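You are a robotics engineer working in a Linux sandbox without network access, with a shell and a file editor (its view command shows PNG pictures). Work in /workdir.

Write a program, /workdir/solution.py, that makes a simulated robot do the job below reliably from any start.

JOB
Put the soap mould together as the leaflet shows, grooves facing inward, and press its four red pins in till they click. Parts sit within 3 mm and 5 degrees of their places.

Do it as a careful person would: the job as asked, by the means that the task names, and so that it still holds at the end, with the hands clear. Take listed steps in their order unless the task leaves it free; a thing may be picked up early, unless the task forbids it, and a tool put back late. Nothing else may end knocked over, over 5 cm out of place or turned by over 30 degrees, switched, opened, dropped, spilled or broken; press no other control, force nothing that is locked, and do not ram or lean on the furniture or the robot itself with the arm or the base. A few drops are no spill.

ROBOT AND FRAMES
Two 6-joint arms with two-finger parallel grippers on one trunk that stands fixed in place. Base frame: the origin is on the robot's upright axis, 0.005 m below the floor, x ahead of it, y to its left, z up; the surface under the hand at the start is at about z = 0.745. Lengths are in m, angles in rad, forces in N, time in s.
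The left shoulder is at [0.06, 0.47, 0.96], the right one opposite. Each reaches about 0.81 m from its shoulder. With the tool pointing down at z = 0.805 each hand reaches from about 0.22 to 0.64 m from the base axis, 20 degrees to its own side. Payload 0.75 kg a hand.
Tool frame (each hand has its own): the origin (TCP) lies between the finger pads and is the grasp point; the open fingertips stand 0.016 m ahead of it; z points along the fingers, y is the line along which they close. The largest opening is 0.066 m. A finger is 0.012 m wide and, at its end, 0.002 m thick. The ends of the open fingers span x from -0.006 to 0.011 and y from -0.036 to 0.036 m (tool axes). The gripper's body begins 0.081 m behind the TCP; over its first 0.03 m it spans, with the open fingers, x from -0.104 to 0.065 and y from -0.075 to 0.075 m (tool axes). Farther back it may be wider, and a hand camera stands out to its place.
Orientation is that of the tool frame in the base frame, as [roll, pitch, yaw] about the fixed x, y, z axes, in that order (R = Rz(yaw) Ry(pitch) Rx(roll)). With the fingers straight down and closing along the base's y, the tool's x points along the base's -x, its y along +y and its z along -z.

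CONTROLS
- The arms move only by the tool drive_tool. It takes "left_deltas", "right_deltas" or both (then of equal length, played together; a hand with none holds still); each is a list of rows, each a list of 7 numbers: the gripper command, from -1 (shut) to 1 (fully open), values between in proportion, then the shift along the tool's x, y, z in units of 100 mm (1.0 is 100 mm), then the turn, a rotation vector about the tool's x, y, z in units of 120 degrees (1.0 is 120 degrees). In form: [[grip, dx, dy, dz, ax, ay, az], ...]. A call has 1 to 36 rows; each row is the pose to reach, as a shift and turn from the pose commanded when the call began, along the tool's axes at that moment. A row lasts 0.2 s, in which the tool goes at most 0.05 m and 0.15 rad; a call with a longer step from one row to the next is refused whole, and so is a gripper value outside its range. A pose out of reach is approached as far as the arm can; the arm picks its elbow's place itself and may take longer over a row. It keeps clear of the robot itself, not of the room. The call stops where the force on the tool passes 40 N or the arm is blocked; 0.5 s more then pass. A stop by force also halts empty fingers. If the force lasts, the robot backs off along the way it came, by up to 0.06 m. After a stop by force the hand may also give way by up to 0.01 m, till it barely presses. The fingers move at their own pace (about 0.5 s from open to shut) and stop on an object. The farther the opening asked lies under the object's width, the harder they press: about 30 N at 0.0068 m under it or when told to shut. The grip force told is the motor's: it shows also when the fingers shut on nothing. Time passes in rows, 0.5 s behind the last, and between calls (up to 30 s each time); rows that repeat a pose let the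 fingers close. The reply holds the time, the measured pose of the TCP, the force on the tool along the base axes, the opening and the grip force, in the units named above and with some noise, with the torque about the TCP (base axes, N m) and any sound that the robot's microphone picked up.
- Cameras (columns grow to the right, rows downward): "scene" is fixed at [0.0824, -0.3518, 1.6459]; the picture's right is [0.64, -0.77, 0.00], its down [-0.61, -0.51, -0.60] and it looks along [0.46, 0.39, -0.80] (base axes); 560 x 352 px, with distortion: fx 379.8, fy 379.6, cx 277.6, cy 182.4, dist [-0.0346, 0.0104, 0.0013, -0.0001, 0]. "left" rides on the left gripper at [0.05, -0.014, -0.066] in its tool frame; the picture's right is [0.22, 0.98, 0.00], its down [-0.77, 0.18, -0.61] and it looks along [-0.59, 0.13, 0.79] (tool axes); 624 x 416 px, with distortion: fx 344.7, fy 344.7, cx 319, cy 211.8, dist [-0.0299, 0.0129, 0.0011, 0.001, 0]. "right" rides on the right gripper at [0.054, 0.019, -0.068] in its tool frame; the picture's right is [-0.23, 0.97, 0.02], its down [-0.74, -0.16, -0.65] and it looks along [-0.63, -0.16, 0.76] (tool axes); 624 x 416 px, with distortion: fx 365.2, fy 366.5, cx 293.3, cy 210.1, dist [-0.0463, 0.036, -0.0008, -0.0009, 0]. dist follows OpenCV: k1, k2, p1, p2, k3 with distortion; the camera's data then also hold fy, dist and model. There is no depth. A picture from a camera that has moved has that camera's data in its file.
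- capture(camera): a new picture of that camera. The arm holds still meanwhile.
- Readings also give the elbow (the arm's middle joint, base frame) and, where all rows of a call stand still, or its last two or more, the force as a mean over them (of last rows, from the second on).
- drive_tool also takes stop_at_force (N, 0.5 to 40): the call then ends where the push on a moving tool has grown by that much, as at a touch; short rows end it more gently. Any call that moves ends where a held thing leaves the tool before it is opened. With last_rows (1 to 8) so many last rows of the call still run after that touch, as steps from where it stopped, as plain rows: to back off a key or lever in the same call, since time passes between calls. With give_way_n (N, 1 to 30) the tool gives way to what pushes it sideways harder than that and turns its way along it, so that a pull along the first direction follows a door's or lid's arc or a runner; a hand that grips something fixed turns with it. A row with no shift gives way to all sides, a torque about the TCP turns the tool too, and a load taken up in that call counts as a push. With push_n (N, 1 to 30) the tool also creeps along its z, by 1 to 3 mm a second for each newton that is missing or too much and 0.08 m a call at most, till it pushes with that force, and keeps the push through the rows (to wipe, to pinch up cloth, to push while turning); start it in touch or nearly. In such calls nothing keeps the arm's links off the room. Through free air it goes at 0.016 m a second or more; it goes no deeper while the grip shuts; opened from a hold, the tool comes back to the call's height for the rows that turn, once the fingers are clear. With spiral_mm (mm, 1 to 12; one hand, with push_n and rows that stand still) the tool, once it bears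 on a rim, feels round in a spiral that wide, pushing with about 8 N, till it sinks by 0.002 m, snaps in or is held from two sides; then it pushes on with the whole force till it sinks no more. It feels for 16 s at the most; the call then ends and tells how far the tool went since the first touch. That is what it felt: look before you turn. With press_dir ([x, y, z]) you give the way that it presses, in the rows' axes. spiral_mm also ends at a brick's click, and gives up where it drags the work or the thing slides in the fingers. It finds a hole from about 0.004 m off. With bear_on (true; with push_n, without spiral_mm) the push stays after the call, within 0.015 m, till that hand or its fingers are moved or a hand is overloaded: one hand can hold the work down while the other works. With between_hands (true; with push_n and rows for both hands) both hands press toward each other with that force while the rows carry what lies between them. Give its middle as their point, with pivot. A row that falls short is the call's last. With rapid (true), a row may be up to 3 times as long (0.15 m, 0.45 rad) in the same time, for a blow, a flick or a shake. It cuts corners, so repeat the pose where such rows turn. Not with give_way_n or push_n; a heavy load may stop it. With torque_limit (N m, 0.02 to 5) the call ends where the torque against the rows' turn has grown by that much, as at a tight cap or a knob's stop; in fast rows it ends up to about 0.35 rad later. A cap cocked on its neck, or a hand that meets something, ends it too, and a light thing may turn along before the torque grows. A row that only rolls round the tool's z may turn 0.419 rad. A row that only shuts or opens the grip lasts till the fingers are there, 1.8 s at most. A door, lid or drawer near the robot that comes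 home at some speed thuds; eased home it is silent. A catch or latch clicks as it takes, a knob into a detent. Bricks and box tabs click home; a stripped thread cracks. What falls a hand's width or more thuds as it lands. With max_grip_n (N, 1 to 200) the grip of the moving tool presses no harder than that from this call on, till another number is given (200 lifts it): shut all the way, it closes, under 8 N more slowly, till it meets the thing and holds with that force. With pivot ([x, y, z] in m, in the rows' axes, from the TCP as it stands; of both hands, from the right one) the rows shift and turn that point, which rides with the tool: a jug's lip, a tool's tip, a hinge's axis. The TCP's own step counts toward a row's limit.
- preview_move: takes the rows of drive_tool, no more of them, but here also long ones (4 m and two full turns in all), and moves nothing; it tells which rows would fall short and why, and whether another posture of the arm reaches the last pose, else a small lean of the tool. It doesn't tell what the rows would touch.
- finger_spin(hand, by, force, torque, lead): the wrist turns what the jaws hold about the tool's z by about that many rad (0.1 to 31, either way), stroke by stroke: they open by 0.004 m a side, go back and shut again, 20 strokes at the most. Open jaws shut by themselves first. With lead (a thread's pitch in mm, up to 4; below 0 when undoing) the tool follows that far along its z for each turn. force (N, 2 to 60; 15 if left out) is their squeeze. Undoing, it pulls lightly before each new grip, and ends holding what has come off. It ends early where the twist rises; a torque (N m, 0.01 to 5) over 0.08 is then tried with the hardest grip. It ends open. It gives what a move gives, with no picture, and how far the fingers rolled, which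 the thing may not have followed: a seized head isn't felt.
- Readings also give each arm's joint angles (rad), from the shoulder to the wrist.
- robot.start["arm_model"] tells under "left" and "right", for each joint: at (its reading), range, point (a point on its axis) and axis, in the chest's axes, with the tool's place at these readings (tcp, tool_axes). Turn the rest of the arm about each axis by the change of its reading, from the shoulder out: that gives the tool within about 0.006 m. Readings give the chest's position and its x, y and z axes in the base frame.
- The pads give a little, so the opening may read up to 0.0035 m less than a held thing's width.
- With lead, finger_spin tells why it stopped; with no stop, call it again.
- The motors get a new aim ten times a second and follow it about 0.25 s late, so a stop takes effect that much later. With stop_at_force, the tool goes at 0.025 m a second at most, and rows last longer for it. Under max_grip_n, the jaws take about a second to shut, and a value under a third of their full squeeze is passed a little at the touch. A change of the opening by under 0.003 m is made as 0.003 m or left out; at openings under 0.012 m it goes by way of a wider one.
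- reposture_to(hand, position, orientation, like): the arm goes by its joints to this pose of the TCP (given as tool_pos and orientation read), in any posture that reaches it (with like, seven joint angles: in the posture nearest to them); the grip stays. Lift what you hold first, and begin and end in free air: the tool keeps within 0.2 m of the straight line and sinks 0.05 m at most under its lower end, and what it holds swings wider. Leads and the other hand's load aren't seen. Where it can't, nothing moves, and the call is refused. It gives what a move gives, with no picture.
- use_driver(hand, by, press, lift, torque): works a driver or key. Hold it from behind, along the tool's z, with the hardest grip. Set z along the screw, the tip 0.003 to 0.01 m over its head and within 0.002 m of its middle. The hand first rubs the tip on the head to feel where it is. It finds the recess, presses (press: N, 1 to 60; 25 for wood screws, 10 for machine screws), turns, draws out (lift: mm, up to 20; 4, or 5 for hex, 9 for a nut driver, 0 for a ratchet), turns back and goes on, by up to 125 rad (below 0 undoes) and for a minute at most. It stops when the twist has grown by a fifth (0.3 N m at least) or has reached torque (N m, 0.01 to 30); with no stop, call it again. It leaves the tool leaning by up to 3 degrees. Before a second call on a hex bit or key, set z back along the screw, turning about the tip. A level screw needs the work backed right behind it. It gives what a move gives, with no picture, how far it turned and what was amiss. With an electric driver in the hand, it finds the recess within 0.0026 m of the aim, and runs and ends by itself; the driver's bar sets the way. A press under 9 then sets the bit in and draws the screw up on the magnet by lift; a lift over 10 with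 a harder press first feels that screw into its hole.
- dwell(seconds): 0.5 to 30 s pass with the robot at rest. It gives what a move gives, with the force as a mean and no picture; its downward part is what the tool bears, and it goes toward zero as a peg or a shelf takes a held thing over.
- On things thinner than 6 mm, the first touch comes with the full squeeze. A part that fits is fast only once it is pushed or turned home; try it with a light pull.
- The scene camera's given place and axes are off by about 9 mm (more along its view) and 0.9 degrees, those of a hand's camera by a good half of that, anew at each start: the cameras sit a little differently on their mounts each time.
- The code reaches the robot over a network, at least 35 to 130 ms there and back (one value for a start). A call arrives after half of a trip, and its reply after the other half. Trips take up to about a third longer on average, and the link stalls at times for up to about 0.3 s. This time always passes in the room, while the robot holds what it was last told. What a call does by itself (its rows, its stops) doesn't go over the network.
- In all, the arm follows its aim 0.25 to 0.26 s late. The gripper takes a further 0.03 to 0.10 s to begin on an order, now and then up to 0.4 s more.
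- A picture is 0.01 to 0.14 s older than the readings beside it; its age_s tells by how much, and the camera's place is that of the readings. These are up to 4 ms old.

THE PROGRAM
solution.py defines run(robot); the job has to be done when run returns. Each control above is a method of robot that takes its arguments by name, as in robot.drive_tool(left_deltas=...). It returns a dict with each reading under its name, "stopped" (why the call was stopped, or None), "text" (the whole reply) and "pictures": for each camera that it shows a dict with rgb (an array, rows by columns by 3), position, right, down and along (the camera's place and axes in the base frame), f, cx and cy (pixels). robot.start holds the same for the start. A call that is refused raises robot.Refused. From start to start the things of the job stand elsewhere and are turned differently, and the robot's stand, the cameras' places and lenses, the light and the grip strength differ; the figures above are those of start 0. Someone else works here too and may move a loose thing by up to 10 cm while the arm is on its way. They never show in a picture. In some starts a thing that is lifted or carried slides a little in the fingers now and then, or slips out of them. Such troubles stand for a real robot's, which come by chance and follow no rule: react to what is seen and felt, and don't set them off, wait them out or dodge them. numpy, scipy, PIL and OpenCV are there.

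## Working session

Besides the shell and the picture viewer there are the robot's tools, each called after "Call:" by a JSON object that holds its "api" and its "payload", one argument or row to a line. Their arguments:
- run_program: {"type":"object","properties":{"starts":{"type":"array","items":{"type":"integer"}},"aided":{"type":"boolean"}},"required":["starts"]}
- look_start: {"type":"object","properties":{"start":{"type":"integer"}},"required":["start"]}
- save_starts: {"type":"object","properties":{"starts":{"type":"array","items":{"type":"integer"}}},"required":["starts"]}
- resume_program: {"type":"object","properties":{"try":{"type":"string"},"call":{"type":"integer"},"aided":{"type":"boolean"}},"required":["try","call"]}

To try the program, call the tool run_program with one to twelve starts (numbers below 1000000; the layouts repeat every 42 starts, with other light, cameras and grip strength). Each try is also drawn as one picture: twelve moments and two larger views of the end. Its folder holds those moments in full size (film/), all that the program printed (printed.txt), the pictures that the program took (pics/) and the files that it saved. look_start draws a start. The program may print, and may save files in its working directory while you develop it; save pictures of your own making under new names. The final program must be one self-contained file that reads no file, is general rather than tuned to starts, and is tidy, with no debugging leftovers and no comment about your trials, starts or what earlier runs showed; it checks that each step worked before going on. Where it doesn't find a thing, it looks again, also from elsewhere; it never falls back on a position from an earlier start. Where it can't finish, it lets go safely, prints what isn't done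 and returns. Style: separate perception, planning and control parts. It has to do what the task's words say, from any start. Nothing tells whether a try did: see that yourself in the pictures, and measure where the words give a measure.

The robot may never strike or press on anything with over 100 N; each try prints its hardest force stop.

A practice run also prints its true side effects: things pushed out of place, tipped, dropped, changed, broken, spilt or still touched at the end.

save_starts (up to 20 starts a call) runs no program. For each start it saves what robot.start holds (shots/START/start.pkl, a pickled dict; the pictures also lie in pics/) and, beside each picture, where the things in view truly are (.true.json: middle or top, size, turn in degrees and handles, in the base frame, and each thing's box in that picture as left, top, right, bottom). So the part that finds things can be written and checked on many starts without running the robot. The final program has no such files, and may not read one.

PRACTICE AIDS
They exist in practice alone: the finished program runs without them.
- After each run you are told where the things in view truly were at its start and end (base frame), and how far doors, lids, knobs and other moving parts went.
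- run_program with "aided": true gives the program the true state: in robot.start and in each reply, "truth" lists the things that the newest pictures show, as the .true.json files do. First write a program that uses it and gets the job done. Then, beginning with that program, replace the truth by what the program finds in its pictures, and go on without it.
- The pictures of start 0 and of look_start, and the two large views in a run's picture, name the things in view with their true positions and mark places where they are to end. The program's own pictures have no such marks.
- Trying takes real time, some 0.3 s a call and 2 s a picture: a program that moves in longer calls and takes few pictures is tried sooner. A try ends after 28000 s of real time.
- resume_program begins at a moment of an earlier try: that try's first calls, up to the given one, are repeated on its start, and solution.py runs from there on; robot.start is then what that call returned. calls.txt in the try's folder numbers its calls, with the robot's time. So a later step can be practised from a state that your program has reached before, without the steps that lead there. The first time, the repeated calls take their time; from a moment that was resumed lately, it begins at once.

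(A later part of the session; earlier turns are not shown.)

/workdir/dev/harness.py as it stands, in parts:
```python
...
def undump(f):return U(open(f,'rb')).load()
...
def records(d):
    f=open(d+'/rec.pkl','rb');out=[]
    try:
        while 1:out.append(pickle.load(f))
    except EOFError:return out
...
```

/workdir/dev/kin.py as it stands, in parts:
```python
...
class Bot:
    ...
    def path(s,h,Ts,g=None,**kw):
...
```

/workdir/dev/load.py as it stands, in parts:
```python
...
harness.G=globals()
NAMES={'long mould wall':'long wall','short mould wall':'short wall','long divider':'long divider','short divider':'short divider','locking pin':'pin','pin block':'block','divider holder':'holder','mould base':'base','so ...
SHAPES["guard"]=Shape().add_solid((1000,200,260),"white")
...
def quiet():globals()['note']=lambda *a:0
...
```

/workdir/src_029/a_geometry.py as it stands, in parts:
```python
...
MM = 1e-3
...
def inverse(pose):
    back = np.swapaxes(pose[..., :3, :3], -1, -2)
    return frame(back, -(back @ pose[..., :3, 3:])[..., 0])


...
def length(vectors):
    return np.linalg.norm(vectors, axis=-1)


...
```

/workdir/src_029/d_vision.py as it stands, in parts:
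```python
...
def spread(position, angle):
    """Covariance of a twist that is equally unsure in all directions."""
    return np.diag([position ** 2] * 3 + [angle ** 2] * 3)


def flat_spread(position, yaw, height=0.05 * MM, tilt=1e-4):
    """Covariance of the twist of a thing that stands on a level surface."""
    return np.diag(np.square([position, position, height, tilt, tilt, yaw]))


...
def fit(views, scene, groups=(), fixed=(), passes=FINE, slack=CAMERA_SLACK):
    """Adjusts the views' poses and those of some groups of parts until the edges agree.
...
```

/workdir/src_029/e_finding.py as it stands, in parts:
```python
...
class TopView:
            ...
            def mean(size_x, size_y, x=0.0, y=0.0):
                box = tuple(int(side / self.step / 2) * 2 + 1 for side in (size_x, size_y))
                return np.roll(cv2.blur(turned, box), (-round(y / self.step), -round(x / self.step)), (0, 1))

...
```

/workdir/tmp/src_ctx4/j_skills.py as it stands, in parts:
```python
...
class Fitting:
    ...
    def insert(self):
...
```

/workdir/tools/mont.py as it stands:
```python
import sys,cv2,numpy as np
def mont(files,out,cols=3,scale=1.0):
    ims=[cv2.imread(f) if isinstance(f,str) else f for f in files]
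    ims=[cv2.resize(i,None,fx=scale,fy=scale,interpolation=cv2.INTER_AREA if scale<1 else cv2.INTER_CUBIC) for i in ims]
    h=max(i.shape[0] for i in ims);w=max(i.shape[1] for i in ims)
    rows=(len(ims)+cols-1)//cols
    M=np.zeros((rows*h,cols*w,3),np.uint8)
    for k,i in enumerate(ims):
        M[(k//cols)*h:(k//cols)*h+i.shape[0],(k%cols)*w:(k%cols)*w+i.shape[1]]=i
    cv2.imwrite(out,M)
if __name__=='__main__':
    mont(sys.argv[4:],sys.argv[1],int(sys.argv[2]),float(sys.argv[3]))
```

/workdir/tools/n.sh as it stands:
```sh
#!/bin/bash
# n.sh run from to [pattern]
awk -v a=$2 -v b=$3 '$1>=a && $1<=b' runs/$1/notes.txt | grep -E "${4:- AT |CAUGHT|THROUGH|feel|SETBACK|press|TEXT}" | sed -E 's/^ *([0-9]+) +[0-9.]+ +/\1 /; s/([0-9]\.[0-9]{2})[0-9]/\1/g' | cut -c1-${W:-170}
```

```bash
cd /workdir && cat src/d_*
```

```text
# ==================================================================================================
# Perception: fitting the models' edges to pictures
# ==================================================================================================

# Log colour to brightness, red against green, and yellow against blue.
OPPONENT = np.array([[1 / 3, 1 / 3, 1 / 3], [1.2, -1.2, 0], [0.5, 0.5, -1]], np.float32)
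# Passes of a fit: how many pixels to search across each edge, and the shrinking match widths.
FINE = ((5, (2, 1.5, 1)), (3, (1, 0.8, 0.8)))
WIDE = ((12, (6, 5, 4, 3, 2)),) + FINE
CAMERA_SLACK = (0.6 * MM, 0.002)  # how far a calibrated camera may be from where it is reckoned

# How materials look: where each of the three tones, taken against the mat, fades in and out.
LOOKS = {"mat": ((-1.0, -0.6, 0.4, 0.7), (-0.7, -0.5, -0.16, -0.08), (-0.25, -0.15, 0.15, 0.3)),
         "wall": ((-0.4, 0.5, 8, 9), (-0.1, 0.0, 0.65, 0.85), (0.12, 0.25, 8, 9)),
         "white": ((-0.2, 0.7, 8, 9), (-0.2, -0.1, 0.12, 0.22), (-0.2, -0.1, 0.12, 0.22)),
         "blue": ((-0.8, 0.5, 8, 9), (-9, -8, -0.15, -0.05), (-9, -8, -0.17, -0.08)),
         "block": ((-9, -8, 0.6, 0.9), (0.0, 0.1, 0.65, 0.85), (-0.1, 0.05, 0.6, 0.8)),
         "red": ((-1.6, -1.0, 8, 9), (0.55, 0.85, 8, 9), (-9, -8, 1.5, 2.0))}


def tone(rgb):
    return np.log(np.asarray(rgb, np.float32) + 12) @ OPPONENT.T


TONES = tone(list(COLOURS.values()))


def is_white(tones):
    return length(tones[..., 1:] - TONES[MATERIAL["white"], 1:]) < 0.01


def spread(position, angle):
    """Covariance of a twist that is equally unsure in all directions."""
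    return np.diag([position ** 2] * 3 + [angle ** 2] * 3)


def flat_spread(position, yaw, height=0.05 * MM, tilt=1e-4):
    """Covariance of the twist of a thing that stands on a level surface."""
    return np.diag(np.square([position, position, height, tilt, tilt, yaw]))


def camera_pose(picture):
    axes = np.array([picture["right"], picture["down"], picture["along"]]).T
    return frame(Rotation.from_matrix(axes).as_matrix(), picture["position"])


class View:
    """A picture with its camera's pose and a mask of where the robot hides the table."""

    def __init__(self, picture, arms, arm=None):
        self.rgb = np.ascontiguousarray(picture["rgb"], np.uint8)
        self.focal = np.array([picture["f"], picture.get("fy", picture["f"])])
        self.centre = np.array([picture["cx"], picture["cy"]])
        self.distortion = np.array(picture.get("dist", np.zeros(5)))
        self.arm, self.reckoned = arm, camera_pose(picture)
        self.postures = {each: (each.joints, each.opening) for each in arms}
        self.reckon()

    @property
    def joints(self):
        return self.postures[self.arm][0]

    def reckon(self):
        """Works out the camera's pose and the mask from the arms' present calibration."""
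        self.pose = self.reckoned = self.arm.camera(self.joints) if self.arm else self.reckoned
        self.hidden = np.zeros(self.rgb.shape[:2], np.uint8)
        for arm, posture in self.postures.items():
            self.hide(arm, *posture)
        self.hidden = cv2.dilate(self.hidden, np.ones((7, 7), np.uint8))
        self.hidden[:2] = self.hidden[-2:] = self.hidden[:, :2] = self.hidden[:, -2:] = 1

    def hide(self, arm, joints, opening):
        tool, heights = arm.tool(joints), np.linspace(FINGER[0, 0], FINGER[-1, 0], 16)
        for finger in finger_points(opening, heights):
            pixels, depth = self.project(apply(tool, finger).reshape(4, -1, 3))
            for k in range(len(heights) - 1):
                corners = pixels[:, k:k + 2][depth[:, k:k + 2] > 0.004]
                if len(corners) > 2:
                    hull = cv2.convexHull(np.round(corners).astype(np.int32))
                    cv2.fillConvexPoly(self.hidden, hull, 1)
                    cv2.polylines(self.hidden, [hull], True, 1, 7 if arm is self.arm else 1)
        if arm is not self.arm:
            centres, radii = arm.balls(joints, opening)
            body = apply(inverse(tool), centres)[:, 2] < -0.065
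            for pixel, depth, radius in zip(*self.project(centres[body]), radii[body]):
                if depth > radius:
                    size = 1.1 * radius * self.focal[0] / depth
                    cv2.circle(self.hidden, (int(pixel[0]), int(pixel[1])), int(size), 1, -1)

    def pixels(self, local):
        """Where points given in the camera's frame fall in the picture."""
        depth = np.maximum(local[..., 2], 1e-3)
        x, y = local[..., 0] / depth, local[..., 1] / depth
        k1, k2, p1, p2, k3 = self.distortion
        r = np.minimum(x * x + y * y, 1.8)
        gain, near = 1 + r * (k1 + r * (k2 + r * k3)), r < 1.8
        bent = np.stack([x * gain + near * (2 * p1 * x * y + p2 * (r + 2 * x * x)),
                         y * gain + near * (p1 * (r + 2 * y * y) + 2 * p2 * x * y)], -1)
        return bent * self.focal + self.centre

    def project(self, points):
        local = (points - self.pose[:3, 3]) @ self.pose[:3, :3]
        return self.pixels(local), local[..., 2]

    def shows(self, pixels):
        rows, columns = self.hidden.shape
        u = np.clip(pixels[..., 0] + 0.5, 0, columns - 1).astype(int)
        v = np.clip(pixels[..., 1] + 0.5, 0, rows - 1).astype(int)
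        return self.hidden[v, u] == 0

    def colours(self, pixels):
        return cv2.remap(self.rgb, pixels.astype(np.float32), None, cv2.INTER_LINEAR,
                         borderMode=cv2.BORDER_REPLICATE).astype(np.float32)

    def likeness(self, material):
        """How much each pixel looks like a material, from 0 to 1."""
        tones = tone(cv2.GaussianBlur(self.rgb, (3, 3), 0.6))
        green = tones[::4, ::4][(tones[::4, ::4, 1] < -0.1) & (self.hidden[::4, ::4] == 0)]
        tones -= (np.median(green, 0) if len(green) > 200 else TONES[MATERIAL["mat"]]) * [1, 0, 0.6]
        fades = [np.interp(tones[..., k], bounds, (0, 1, 1, 0)) for k, bounds in enumerate(LOOKS[material])]
        return np.prod(fades, 0, np.float32)


def cast_rays(eye, rays, parts):
    """How far each ray goes till it meets a part, and the tone expected there."""
    reach, tones = np.full(len(rays), np.inf), np.tile(TONES[MATERIAL["mat"]], (len(rays), 1))
    for part in parts:
        shape, axes = part.shape, part.pose[:3, :3]
        origin, local = (eye - part.pose[:3, 3]) @ axes / part.scale, rays @ axes / part.scale + 1e-12
        near = np.nonzero(box_entry(origin, local, shape.low, shape.high)[0] < reach)[0]
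        if not len(near):
            continue
        entry, by_axis = box_entry(origin, local[near, None], shape.boxes[:, 0], shape.boxes[:, 1])
        first = np.nonzero(entry.min(1) < reach[near])[0]
        box, hit = entry[first].argmin(1), near[first]
        reach[hit], axis = entry[first, box], by_axis[first, box].argmax(1)
        level = origin[axis] + local[hit, axis] * reach[hit]
        recessed = (level > shape.low[axis] + 1e-4) & (level < shape.high[axis] - 1e-4)
        tones[hit] = TONES[shape.materials[box]]
        tones[hit, 0] -= (np.abs(axes[2, axis]) < 0.5) * (0.5 + 0.35 * recessed)
    return reach, tones


class Trace:
    """A part's visible edge samples in one view, with the picture's edges found across them."""

    def __init__(self, view, part, scene, radius):
        self.view, self.part, self.radius = view, part, radius
        eye = view.pose[:3, 3]
        blockers = [p for p in scene if p is not part] + ([] if part.kind == "pin" else [part])
        rows = part.shape.outline(apply(inverse(part.pose), eye) / part.scale)
        points = apply(part.pose, rows[:, :3] * part.scale)
        pixels, depth = view.project(points)
        tangents, rays = rows[:, 3:6] @ part.pose[:3, :3].T, unit(points - eye)
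        across = np.cross(tangents, rays)
        keep = np.nonzero(view.shows(pixels) & (depth > 0.02) & (length(across) > 0.25))[0]
        if len(keep):
            keep = keep[cast_rays(eye, rays[keep], blockers)[0] > length(points[keep] - eye) - 0.6 * MM]
        self.count = len(keep)
        if not self.count:
            return
        rows, points, rays, across = rows[keep], points[keep], rays[keep], across[keep]
        aside = unit(across) * 1.5 / view.focal[0]
        left, right = np.split(cast_rays(eye, np.r_[rays + aside, rays - aside], blockers)[1], 2)
        paint = rows[:, 7].astype(int)
        left[paint != UNPAINTED] = TONES[paint[paint != UNPAINTED]]
        self.local, self.origin = rows[:, :3], pixels[keep]
        self.weight = rows[:, 6] * length(across) * (length(left - right) > 0.05)
        self.weight[is_white(left) & is_white(right)] *= 0.5
        along = unit(view.project(points + 1e-4 * tangents[keep])[0] - self.origin)
        coarseness = np.maximum(part.shape.softness * view.focal[0] / depth[keep, None], 1)
        self.normal = along[:, ::-1] * [1, -1] / coarseness
        self.find_edges(along * coarseness, left[:, None], right[:, None])

    def find_edges(self, along, left, right):
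        """Rates colour steps across each sample by how well they agree with the expected step."""
        steps = span(self.radius + 2, 0.5)
        line = self.origin[:, None] + along[:, None, ::-1] * [1, -1] * steps[:, None]
        profile = sum(self.view.colours(line + k * along[:, None]) for k in (-0.8, 0, 0.8)) / 3
        after, before = (profile[:, 4:] + profile[:, 3:-1]) / 2, (profile[:, :-4] + profile[:, 1:-3]) / 2
        change = (2 * (after - before) / (after + before + 24)) @ OPPONENT.T
        size = length(change) + 1e-6
        expected, least = left - right, 0.0
        if self.part.kind == "pin":  # it is glossy, and may show against anything
            expected, least = (left - tone(before)) * [0.25, 1, 1], 0.25
        agreement = np.clip(((change * unit(expected)).sum(2) / size - 0.1) / 0.6, least, 1)
        response = agreement * size ** 2 / (size ** 2 + 0.01) * self.view.shows(line[:, 2:-2])
        self.response = response[:, 1:-1]
        slope = length(after - before)
        a, b, c = slope[:, :-2], slope[:, 1:-1], slope[:, 2:]
        peak = (b > a) & (b >= c)
        place = np.where(peak, steps[3:-3] + 0.25 * (a - c) / np.minimum(a - 2 * b + c, -1e-6), 999)
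        best = np.argsort(-self.response * peak, axis=1)[:, :4]
        self.strength = np.take_along_axis(self.response * peak, best, 1)
        self.place = np.take_along_axis(place, best, 1)

    def match(self, width):
        """Pairs each sample with an edge; gives the misses in pixels and how much each counts."""
        view = self.view
        self.points = apply(self.part.pose, self.local * self.part.scale)
        pixels, depth = view.project(self.points)
        misses = ((pixels - self.origin) * self.normal).sum(1)[:, None] - self.place
        belief = self.strength * np.exp(-0.5 * np.minimum((misses / width) ** 2, 60))
        best = np.arange(self.count), belief.argmax(1)
        slant = (self.points - view.pose[:3, 3]) @ view.pose[:3, :2] / depth[:, None]
        pull = np.c_[self.normal, -(self.normal * slant).sum(1)] * (view.focal[0] / depth)[:, None]
        self.pull = pull @ view.pose[:3, :3].T
        return misses[best], self.weight * belief[best] ** 2 / (belief.sum(1) + 0.05)

    def slopes(self, pivot):
        """How the last misses change when the part moves by a twist about the pivot."""
        return np.c_[self.pull, np.cross(self.points - pivot, self.pull)]


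def trace_all(views, parts, scene, radius):
    traces = (Trace(view, part, scene, radius) for view in views for part in parts)
    return [trace for trace in traces if trace.count]


@dataclass
class Fit:
    """How well the pictures bear out a fit."""
    traces: list
    information: np.ndarray  # from the pictures alone, on the twists of the groups, then the views

    def evidence(self, *parts, width=1.0):
        """The weight of the edge samples that were found, and of all that should show."""
        traces = [t for t in self.traces if not parts or t.part in parts]
        return sum(t.match(width)[1].sum() for t in traces), sum(t.weight.sum() for t in traces)

    def quality(self, *parts):
        found, expected = self.evidence(*parts)
        return found / (expected + 15)


def fit(views, scene, groups=(), fixed=(), passes=FINE, slack=CAMERA_SLACK):
    """Adjusts the views' poses and those of some groups of parts until the edges agree.

    A group is a list of parts that move as one, with the covariance of its first part's twist.
    The fixed parts only serve to place the cameras; the scene's parts may hide others.
    """
    slot = {part: k for k, (parts, _) in enumerate(groups) for part in parts}
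    movers = [parts[0] for parts, _ in groups] + list(views)
    homes = [parts[0].pose for parts, _ in groups] + [view.reckoned for view in views]
    priors = np.linalg.inv([covariance for _, covariance in groups] + [spread(*slack)] * len(views))
    blocks = np.arange(6 * len(movers)).reshape(-1, 6)
    for radius, widths in passes:
        traces = trace_all(views, [*slot, *fixed], scene, radius)
        for width in widths:
            normal, push = np.zeros((blocks.size, blocks.size)), np.zeros(blocks.size)
            for trace in traces:
                miss, weight = trace.match(width)
                slopes, block = -trace.slopes(trace.view.pose[:3, 3]), blocks[movers.index(trace.view)]
                if trace.part in slot:
                    k = slot[trace.part]
                    slopes, block = np.c_[slopes, trace.slopes(movers[k].pose[:3, 3])], np.r_[block, blocks[k]]
                weighted = slopes.T * weight / width ** 2
                normal[np.ix_(block, block)] += weighted @ slopes
                push[block] -= weighted @ miss
            information = normal.copy()
            strays = offset(np.array([mover.pose for mover in movers]), np.array(homes))
            for block, prior, stray in zip(blocks, priors, strays):
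                normal[np.ix_(block, block)] += prior
                push[block] -= prior @ stray
            twists = np.linalg.solve(normal, push).reshape(-1, 6)
            for (parts, _), twist in zip(groups, twists):
                move_together(parts, nudge(parts[0].pose, twist))
            for view, twist in zip(views, twists[len(groups):]):
                view.pose = nudge(view.pose, twist)
    return Fit(traces, information)


def move_together(parts, pose):
    """Gives the first part this pose, and carries the others along."""
    motion = pose @ inverse(parts[0].pose)
    for part in parts[1:]:
        part.pose = motion @ part.pose
    parts[0].pose = pose


def best_twist(views, parts, scene, twists, pivot, radius, blur=2):
    """Of many small twists of some parts about a pivot, the one that lays most edges on edges."""
    traces = trace_all(views, parts, scene, radius)
    if not traces:
        return np.zeros(6)
    for trace in traces:
        trace.match(1.0)
    slopes = np.concatenate([trace.slopes(pivot) for trace in traces])
    response = np.concatenate([trace.response * trace.weight[:, None] for trace in traces])
    stride = 1 + len(slopes) * len(twists) // 4_000_000
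    slopes, response = slopes[::stride], response[::stride].astype(np.float32)
    response = cv2.GaussianBlur(cv2.dilate(response, np.ones((1, 2 * blur + 1))), (4 * blur + 1, 1), blur)
    response[:, [0, -1]] = 0
    column = np.clip(2 * (twists @ slopes.T + radius) + 0.5, 0, response.shape[1] - 1).astype(np.int16)
    modesty = 1 - 0.08 * length(twists / (np.abs(twists).max(0) + 1e-3))
    return twists[(response[np.arange(len(slopes)), column].sum(1) * modesty).argmax()]
```

```bash
cd /workdir && W=190 tools/n.sh 030_start3 222 346 " AT |mould|guide|THROUGH|CAUGHT|PLACED| load" | head -90
```

```text
222 load 0.71 0.71 [-0.9 0.2 -0.4 -2.3 1.6 1.9] 14.70
222 mould 0.76 [0.1 0.0 0.1] [1.1 0.5 1.1 -1.5] [0.1 -1.1 0.1 -0.1]
222 AT 42.31 [-0.1 -2.6 33.6 0.1 -2.9 35.6] push -0.15 
226 load 0.75 0.75 [0.1 0.1 0.2 -3.3 1.1 0.4] 14.70
226 mould 0.79 [-0.1 -0.0 -1.0] [1.1 0.5 1.1 -1.5] [0.2 -1.3 0.2 -0.1]
226 AT 42.31 [-1.1 1.7 24.3 -0.7 0.9 30.8] push 0.11 
228 guide 5.00 [-0.7 1.0 17.6 -0.3 1.2 24.0] -0.00
229 guide 5.00 [0.6 -1.0 11.5 1.0 -0.1 17.5] -0.15
230 guide 5.00 [0.4 -0.1 7.4 0.7 1.0 13.2] 0.06
231 guide 5.00 [0.7 -0.2 3.9 1.0 1.0 9.6] 0.64
233 load 0.75 0.75 [0.0 0.0 0.2 -1.0 1.4 0.5] 14.70
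233 mould 0.78 [-0.0 0.0 -0.6] [1.1 0.5 1.1 -1.6] [0.3 -1.5 0.2 -0.1]
233 AT 42.31 [0.8 -0.4 4.0 1.2 0.9 9.7] push 0.64 
234 guide 2.20 [0.5 -0.2 2.7 0.9 0.7 8.0] 0.31
235 guide 2.20 [-0.5 0.0 2.4 -0.1 0.7 7.6] 0.45
236 guide -2.80 [-1.2 0.5 -2.0 -0.8 1.4 3.2] 0.23
238 load 0.75 0.75 [0.0 0.1 0.3 -4.1 2.2 -0.9] 14.70
238 mould 0.77 [-0.1 0.0 -0.4] [1.1 0.5 1.1 -1.6] [0.2 -1.5 0.2 -0.1]
238 AT 42.31 [-1.2 0.6 -2.2 -0.9 1.5 3.0] push 0.23 
239 guide 2.20 [-1.1 0.2 -2.4 -0.8 1.0 2.8] -1.91
240 guide 2.20 [-0.6 -0.6 -2.4 -0.3 -0.1 2.4] -2.32
241 guide -2.80 [-0.8 0.7 -6.4 -0.5 1.5 -1.0] -1.23
242 guide -2.80 [0.2 -1.2 -8.8 0.5 -0.2 -3.8] -3.81
244 load 0.73 0.73 [0.2 -0.0 0.1 -5.3 2.2 -0.2] 14.70
244 mould 0.76 [-0.1 0.1 0.1] [0.6 0.4 0.6 -1.7] [0.5 -1.5 0.5 -0.1]
244 AT 42.31 [-0.2 -0.6 -8.7 0.3 0.2 -3.5] push -3.81 
244 THROUGH short wall 1 41.80 [0.0 0.0] attempt 0
245 guide 2.20 [0.1 1.0 13.3 0.0 0.2 8.8] -2.31
246 guide 2.20 [1.0 0.7 7.7 0.9 -0.6 2.8] -0.46
247 guide 2.20 [1.2 0.3 7.6 1.1 -0.8 2.8] 0.91
248 guide 2.20 [0.4 -0.6 6.4 0.3 -0.9 2.1] 0.46
249 guide 2.20 [-0.2 -0.2 7.2 -0.2 -0.3 2.8] 1.30
254 mould 0.73 [-0.1 0.3 2.1] [5.1 -1.7 5.0 -2.4] [0.3 -0.2 0.3 -1.4] [1.9 -1.3 1.9 -0.1]
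254 PLACED short wall 1 False [5.1 -1.7 21.4 5.0 -2.4 21.7 5.0 -1.8 21.6]
258 mould 0.67 [0.3 -0.2 0.0] [5.7 -2.1 5.7 -3.0] [0.3 -0.6 0.3 -2.1] [2.0 -1.4 2.0 0.5]
258 PLACED short wall 1 False [5.7 -2.1 21.3 5.7 -3.0 21.4 5.7 -2.4 21.4]
266 mould 0.71 [0.2 -0.1 -0.8] [0.2 -1.9 0.2 -2.8] [0.2 -0.5 0.2 -2.4] [2.3 -1.4 2.3 0.6]
266 PLACED short wall 1 True [0.2 -1.9 0.1 0.2 -2.8 0.2 0.2 -2.7 0.2]
280 load 0.50 0.50 [0.5 0.3 0.2 2.7 -7.4 4.5] 14.70
282 load 0.57 0.57 [-0.5 -0.1 -0.0 -0.7 4.8 -2.9] 14.70
292 load 0.65 0.65 [0.3 0.2 -0.3 2.7 1.9 2.6] 14.70
292 mould 0.79 [0.3 -0.0 -2.7] [0.1 -1.7 0.1 -2.8] [-0.8 -0.6 -0.8 -1.1] [1.9 -1.0 1.9 0.1]
292 AT 42.31 [2.5 3.4 39.2 0.2 4.3 40.0] push -0.41 
296 load 0.64 0.64 [0.4 0.2 -0.2 -0.1 -2.3 -1.4] 14.70
296 mould 0.79 [-0.2 -0.0 -0.5] [0.1 -1.7 0.1 -2.8] [-1.3 -0.5 -1.3 -1.1] [1.8 -0.8 1.8 0.0]
296 AT 42.31 [2.1 -3.1 29.3 -0.1 -1.7 25.4] push 0.53 
299 guide 5.00 [0.5 0.5 18.4 -1.6 2.8 14.6] 0.58
300 guide 5.00 [1.9 -3.8 11.9 -0.4 -1.7 7.3] 0.18
301 guide 5.00 [2.9 -3.1 11.1 0.6 -1.7 5.1] 0.03
303 load 0.62 0.62 [-0.1 -0.4 0.5 -4.5 -3.1 -2.2] 14.70
303 mould 0.79 [-0.2 0.0 0.5] [0.1 -1.7 0.1 -2.8] [-1.7 -0.3 -1.7 -1.0] [1.9 -0.8 1.9 0.1]
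303 AT 42.31 [2.9 -3.7 11.2 0.8 -2.4 5.1] push 0.03 
304 guide 2.20 [2.8 -0.8 9.7 0.6 0.6 3.6] -0.58
305 guide 2.20 [2.1 -0.9 9.7 -0.0 0.4 3.1] -0.86
306 guide -2.80 [3.4 -0.7 5.4 1.3 0.6 1.2] 0.39
307 guide -2.80 [3.5 -1.2 2.4 1.5 0.4 -0.8] 1.27
308 guide -2.80 [2.5 -1.4 0.6 0.4 0.2 -2.9] 1.05
310 load 0.64 0.64 [0.0 0.1 -0.4 2.8 -0.2 0.5] 14.70
310 mould 0.80 [-0.2 0.0 1.0] [0.1 -1.7 0.1 -2.8] [-1.8 -0.1 -1.8 -1.1] [2.1 -0.6 2.1 0.0]
310 AT 42.31 [2.4 -1.4 0.5 0.4 -0.3 -3.3] push 1.05 
311 guide 5.00 [-2.8 -1.5 1.4 -4.9 -1.4 -6.5] 0.01
313 load 0.59 0.59 [0.0 -0.1 0.5 -1.0 4.3 -3.3] 14.70
313 mould 0.79 [0.1 -0.1 -0.2] [0.1 -1.7 0.1 -2.8] [-1.9 -0.1 -1.9 -1.1] [1.8 -0.5 1.8 0.0]
313 AT 42.31 [-2.9 -1.8 1.8 -5.0 -0.9 -7.1] push 0.01 
314 guide 2.20 [0.5 -0.1 3.0 -1.6 1.3 -3.5] -0.47
315 guide 2.20 [1.3 -0.1 3.1 -0.7 1.5 -2.8] 0.69
316 guide 2.20 [0.2 -0.5 3.3 -1.8 1.0 -3.4] -0.32
317 guide -2.80 [-2.3 0.3 -3.8 -4.3 1.5 -9.9] -0.67
319 load 0.66 0.66 [-0.2 0.1 -0.6 1.1 -2.0 0.5] 14.70
319 mould 0.78 [-0.5 0.2 2.4] [0.1 -1.7 0.1 -2.8] [-2.0 0.2 -2.0 -1.4] [2.8 -1.1 2.8 -0.2]
319 AT 42.31 [-2.1 0.3 -3.8 -4.8 0.3 -9.8] push -0.67 
319 THROUGH short wall 0 41.80 [0.0 0.0] attempt 0
320 guide 2.20 [-1.4 3.3 13.3 -1.5 5.1 8.6] 0.00
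321 guide 2.20 [-0.2 1.5 8.9 -0.3 4.2 4.3] -0.27
322 guide 2.20 [-0.9 0.7 6.7 -1.0 3.8 1.5] 1.82
323 guide 2.20 [-0.8 0.7 6.6 -0.9 3.7 1.4] 1.24
324 guide 2.20 [-0.8 0.7 6.6 -0.9 3.8 1.4] 1.56
325 guide 2.20 [-0.7 0.7 6.6 -0.8 3.7 1.4] 0.13
326 guide 2.20 [-0.7 0.7 6.6 -0.8 3.7 1.4] 1.28
331 mould 0.74 [0.0 0.3 0.9] [0.1 -1.7 0.1 -2.8] [-5.3 -1.0 -5.4 4.0] [-1.7 0.2 -1.7 -1.2] [3.3 -2.2 3.3 -0.3]
331 PLACED short wall 0 False [-5.3 -1.0 20.9 -5.4 4.0 21.1 -5.4 1.4 21.0]
336 mould 0.68 [0.2 0.2 0.2] [0.1 -1.7 0.1 -2.8] [-5.2 -1.3 -5.2 3.7] [-1.8 0.2 -1.8 -0.9] [3.2 -2.4 3.2 -0.4]
336 PLACED short wall 0 False [-5.2 -1.3 21.4 -5.2 3.7 21.3 -5.2 1.2 21.4]
346 mould 0.69 [0.2 -0.0 -0.3] [0.1 -1.7 0.1 -2.8] [0.6 -1.1 0.1 3.0] [-1.6 0.0 -1.6 -0.2] [3.2 -2.5 3.2 -0.6]
346 PLACED short wall 0 False [0.6 -1.1 7.9 0.1 3.0 22.2 -2.6 0.9 15.0]
```

```bash
cd /workdir && cat dev/harness.py dev/refit.py; grep -n "def part_spread" -A8 src/e_*; grep -n "def try_pose" -A14 src/e_*;  grep -n "def sliding_twists" -A8 src/e_*
```

```text
import numpy as np,cv2,pickle,os,sys,time,json,glob,traceback,io
G=None;LOG=None;STATE={'call':0,'time':0,'truth':None}
def fmt(x):
    if isinstance(x,(float,np.floating)):return f'{x:.3f}'
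    if isinstance(x,np.ndarray):return '['+' '.join(f'{v:.1f}' for v in x.ravel())+']'
    return str(x)
def note(*a):
    s=f"{STATE['call']:4d} {STATE['time']:6.1f} "+' '.join(fmt(x) for x in a)
    if LOG:LOG.write(s+'\n');LOG.flush()
    else:print(s)
def draw(view,parts,scene=None,zoom=1,mask=False):
    im=cv2.resize(view.rgb[:,:,::-1],None,fx=zoom,fy=zoom,interpolation=cv2.INTER_CUBIC).copy()
    for t in G['trace_all']([view],parts,scene or parts,3):
        w=t.match(1.)[1]
        for p,a,b in zip(t.origin,w,t.weight):
            if b>0:cv2.circle(im,(int((p[0]+.5)*zoom*16-8),int((p[1]+.5)*zoom*16-8)),14,(0,255,0) if a>.3*b else(255,0,255),-1,16,4)
    if mask:cv2.drawContours(im,[c*zoom for c in cv2.findContours(view.hidden,cv2.RETR_LIST,1)[0]],-1,(0,255,255))
    return im
class P(pickle.Pickler):
    def persistent_id(s,o):
        if isinstance(o,Recorder):return 'robot'
        if isinstance(o,type) and o.__module__==G['__name__'] and G.get(o.__name__) is o:return o.__name__
class U(pickle.Unpickler):
    def persistent_load(s,n):return STATE.get('robot') if n=='robot' else G[n]
def dump(o,f):
    with open(f,'wb') as h:P(h).dump(o)
def undump(f):return U(open(f,'rb')).load()
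def checkpoint(job,name):
    if LOG:note('CHECKPOINT',name);dump(job,f"ck_{STATE['call']:04d}_{name.replace(' ','_')}.pkl")
def keep(name,*o):
    if LOG:dump(o,f"k_{STATE['call']:04d}_{name.replace(' ','_')}.pkl")
class Recorder:
    def __init__(s,robot):s.robot=robot;s.start=robot.start;s.Refused=robot.Refused;s.f=open('rec.pkl','wb');s.put('start',{},robot.start)
    def put(s,n,kw,r):
        r=dict(r);r['pictures']={c:{k:v for k,v in p.items() if k!='rgb'} for c,p in r.get('pictures',{}).items()}
        pickle.dump((STATE['call'],n,kw,r),s.f);s.f.flush()
    def __getattr__(s,n):
        def call(**kw):
            try:r=getattr(s.robot,n)(**kw)
            except Exception as e:note('REFUSED',e);raise
            STATE['call']+=1;STATE['time']=r.get('time',STATE['time']);STATE['truth']=r.get('truth');s.put(n,kw,r)
            if n!='capture':
                ex=[l for l in r['text'].split('\n') if not l.startswith(('time','left_','right_','chest')) and 'joints allow' not in l and 'so far' not in l]
                if ex or r['stopped']:note('TEXT',r['stopped'],ex)
            return r
        return call
STOP=99
def main(robot,g,run,resume=None,action=None,stop=99):
    global G,LOG,STOP
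    STOP=int(stop)
    G=g;LOG=open('notes.txt','w');t=time.process_time();t0=time.time()
    if resume:STATE['call']=int(os.path.basename(resume).split('_')[1])
    R=STATE['robot']=Recorder(robot)
    try:
        if resume:
            note('RESUME',resume);job=undump(resume)
            if action:exec(compile(open(action).read(),action,'exec'),G);G['act'](job)
            else:job.work()
        elif action:exec(compile(open(action).read(),action,'exec'),G);G['act'](G['Job'](R))
        else:run(R)
    except Exception:note('CRASH',traceback.format_exc());print(traceback.format_exc()[-600:])
    finally:note('END cpu',time.process_time()-t,'real',time.time()-t0)
def records(d):
    f=open(d+'/rec.pkl','rb');out=[]
    try:
        while 1:out.append(pickle.load(f))
    except EOFError:return out
def gdesc(part,g):
    P=g.poses;tip=P[:3,3]+.016*P[:3,2]
    if part.kind=='pin':return f"h{tip[2]*1e3:.0f} a{np.degrees(np.arccos(-P[2,2])):.0f}{'u' if P[2,0]>0 else 'd'}"
    return f"x{tip[0]*1e3:.0f} z{tip[2]*1e3:.0f} t{np.degrees(np.arctan2(-P[0,2],-P[2,2])):.0f}{'u' if P[2,0]>0 else 'd'}"+(' flat' if abs(P[2,1])>.5 else '')
def rdesc(s):return f"{s.cost:.1f} {s.part.kind} {s.action} {s.arm.side[0].upper()} "+(str(s.target) if s.action=='fit' else fmt(s.target[:3,3]*1e3) if s.action=='put down' else gdesc(s.part,s.target))+(' at '+fmt(s.part.middle[:2]*1e3) if s.action=='pick' else '')
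"""refit.py start:call ... : refits the load and draws it"""
from load import *
quiet();ims=[]
for a in sys.argv[2:]:
    s,c=a.split(':');views,part,parts=undump(glob.glob(f'runs/{sys.argv[1]}_start{s}/k_{int(c):04d}_*')[0])[:3]
    arm=[v.arm for v in views if v.arm.load is part][0];tool=arm.tool()
    q=try_pose(views,[part],parts,hold_spread(tool,part),pad_twists(tool,part,span(0.007,0.001),span(0.007,0.001),span(0.09,0.01)))
    print(a,q,[np.round(Fit(trace_all([v],[part],parts,3),None).evidence(),1) for v in views])
    ims+=[draw(v,[part],parts) for v in views[-2:]]
mont(ims,'/workdir/tmp/a.png',2,1.0)
255:def part_spread(part):
256-    """How unsure the pose of a part is that has just been found, or was left alone for a while."""
257-    if part.kind == "pin":
258-        lying = abs(part.pose[2, 2] - PIN_SLOPE) < 0.02
259-        return flat_spread(0.004, 0.15, 0.3 * MM if lying else 1 * MM, 0.004 if lying else 0.05)
260-    return flat_spread(0.003, 0.02, 0.3 * MM, 0.01 if "divider" in part.kind else 0.002)
261-
262-
263-def find_heads(views, bench, heights, count):
191:def try_pose(views, parts, scene, covariance, twists=None):
192-    """Fits a guess at the pose of some parts, leaving the views as they are; gives its quality."""
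193-    poses, pose = [view.pose for view in views], parts[0].pose
194-    if twists is not None:
195-        move_together(parts, nudge(pose, best_twist(views, parts, scene, twists, pose[:3, 3], 24)))
196-    quality = fit(views, scene, [(parts, covariance)]).quality()
197-    for view, pose in zip(views, poses):
198-        view.pose = pose
199-    return quality
200-
201-
202-def sliding_twists(pose, along, across, yaw):
203-    """Level twists of a pose: all combinations of some steps along it, across it and round it."""
204-    steps = grid(along, across, [0], [0], [0], yaw)
205-    steps[:, :2] = steps[:, :2] @ turn("z", yaw_of(pose))[:2, :2].T
202:def sliding_twists(pose, along, across, yaw):
203-    """Level twists of a pose: all combinations of some steps along it, across it and round it."""
204-    steps = grid(along, across, [0], [0], [0], yaw)
205-    steps[:, :2] = steps[:, :2] @ turn("z", yaw_of(pose))[:2, :2].T
206-    return steps
207-
208-
209-def lacking(bench, kind):
210-    return len(SEATS.get(kind, [None])) - sum(part.kind == kind for part in bench.parts)
```

```bash
cd /workdir && export OPENBLAS_NUM_THREADS=1 && cat > tmp/s.py <<'EOF'
import sys;sys.path.insert(0,'dev')
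from load import *
R=records('runs/030_start3')
for c,n,kw,r in R:
    if c in (265,266):
        for t in r.get('truth') or []:
            if 'mould' in t['name']:print(c,t)
EOF
python tmp/s.py | cut -c1-330
```

```text
265 {'name': 'long mould wall', 'centre': [0.457, -0.015, 0.783], 'size': [0.273, 0.016, 0.043], 'yaw': -73.0, 'tilt': 0, 'foot_top_z': [0.762, 0.805]}
265 {'name': 'short mould wall', 'centre': [0.418, 0.311, 0.766], 'size': [0.209, 0.016, 0.043], 'yaw': 14.0, 'tilt': 0, 'foot_top_z': [0.744, 0.787]}
265 {'name': 'long mould wall', 'centre': [0.617, 0.036, 0.783], 'size': [0.273, 0.016, 0.043], 'yaw': 108.0, 'tilt': 0, 'foot_top_z': [0.762, 0.805]}
265 {'name': 'short mould wall', 'centre': [0.502, 0.121, 0.783], 'size': [0.209, 0.016, 0.043], 'yaw': -163.0, 'tilt': 0, 'foot_top_z': [0.762, 0.805]}
265 {'name': 'mould base', 'centre': [0.537, 0.009, 0.756], 'size': [0.291, 0.225, 0.022], 'yaw': -72.0, 'tilt': 0, 'foot_top_z': [0.744, 0.767]}
266 {'name': 'long mould wall', 'centre': [0.457, -0.015, 0.783], 'size': [0.273, 0.016, 0.043], 'yaw': -73.0, 'tilt': 0, 'foot_top_z': [0.762, 0.805]}
266 {'name': 'short mould wall', 'centre': [0.418, 0.311, 0.766], 'size': [0.209, 0.016, 0.043], 'yaw': 14.0, 'tilt': 0, 'foot_top_z': [0.744, 0.787]}
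266 {'name': 'long mould wall', 'centre': [0.617, 0.036, 0.783], 'size': [0.273, 0.016, 0.043], 'yaw': 108.0, 'tilt': 0, 'foot_top_z': [0.762, 0.805]}
266 {'name': 'short mould wall', 'centre': [0.502, 0.121, 0.783], 'size': [0.209, 0.016, 0.043], 'yaw': -163.0, 'tilt': 0, 'foot_top_z': [0.762, 0.805]}
266 {'name': 'mould base', 'centre': [0.537, 0.009, 0.756], 'size': [0.291, 0.225, 0.022], 'yaw': -72.0, 'tilt': 0, 'foot_top_z': [0.744, 0.767]}
```

```bash
cd /workdir && export OPENBLAS_NUM_THREADS=1 && cat > tmp/s.py <<'EOF'
import sys;sys.path.insert(0,'dev')
from load import *
quiet()
VAR={'old':(0,0.3,0.003),'l1':(1,0.3,0.003),'l2':(2,0.4,0.004),'l3':(3,0.6,0.006)}
err={k:[] for k in VAR}
for d in sorted(glob.glob('runs/030_*')):
    R={c:r.get('truth') for c,n,kw,r in records(d) if n=='capture'}
    carry={k:{} for k in VAR}
    for f in sorted(glob.glob(d+'/k_*_watch.pkl')+glob.glob(d+'/k_*_placed.pkl')):
        c=int(f.split('k_')[1][:4])
        if c>420:break
        T=(R.get(c) or [])+(R.get(c-1) or [])
        b=[t for t in T if t['name']=='mould base']
        views,part,parts=undump(f)
        walls=[p for p in parts if p.kind=='long wall' and p.checked]
        if not walls or not b:continue
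        base=parts[0];b=b[0];saved=[(o,o.pose) for o in parts+views]
        for name,(l,p,y) in VAR.items():
            for o,q in saved:o.pose=q
            for w in walls:
                if w.seat in carry[name]:w.pose=base.pose@carry[name][w.seat]
            groups=[]
            for o in parts:
                if o in walls:
                    v=np.r_[o.pose[:3,0],0,0,0]*l*MM;groups.append(([o],flat_spread(p*MM,y)+np.outer(v,v)))
                elif o.seat is not None or o is part:groups.append(([o],spread(.001,.01)))
            fit(views,parts,groups,[base])
            for w in walls:
                carry[name][w.seat]=inverse(base.pose)@w.pose
                rel=(w.middle-base.middle)[:2]
                ts=[np.subtract(t['centre'],b['centre'])[:2] for t in T if t['name']=='long mould wall']
                if not ts:continue
                t=min(ts,key=lambda t:length(t-rel))
                if length(t-rel)<.01:err[name].append((rel-t)@base.pose[:2,:2]/MM)
for k,e in err.items():
    e=np.array(e);print(k,len(e),np.sqrt((e**2).mean(0)),np.abs(e).max(0),np.percentile(np.abs(e),90,axis=0))
EOF
time python tmp/s.py | cut -c1-330
```

```text
old 243 [0.83 0.66] [3.63 2.29] [1.13 1.21]
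l1 243 [0.52 0.65] [2.15 2.09] [0.83 1.2 ]
l2 243 [0.53 0.66] [2.38 2.09] [0.84 1.18]
l3 243 [0.52 0.67] [2.17 2.12] [0.85 1.18]
real	0m23.220s
user	0m22.675s
sys	0m0.241s
```

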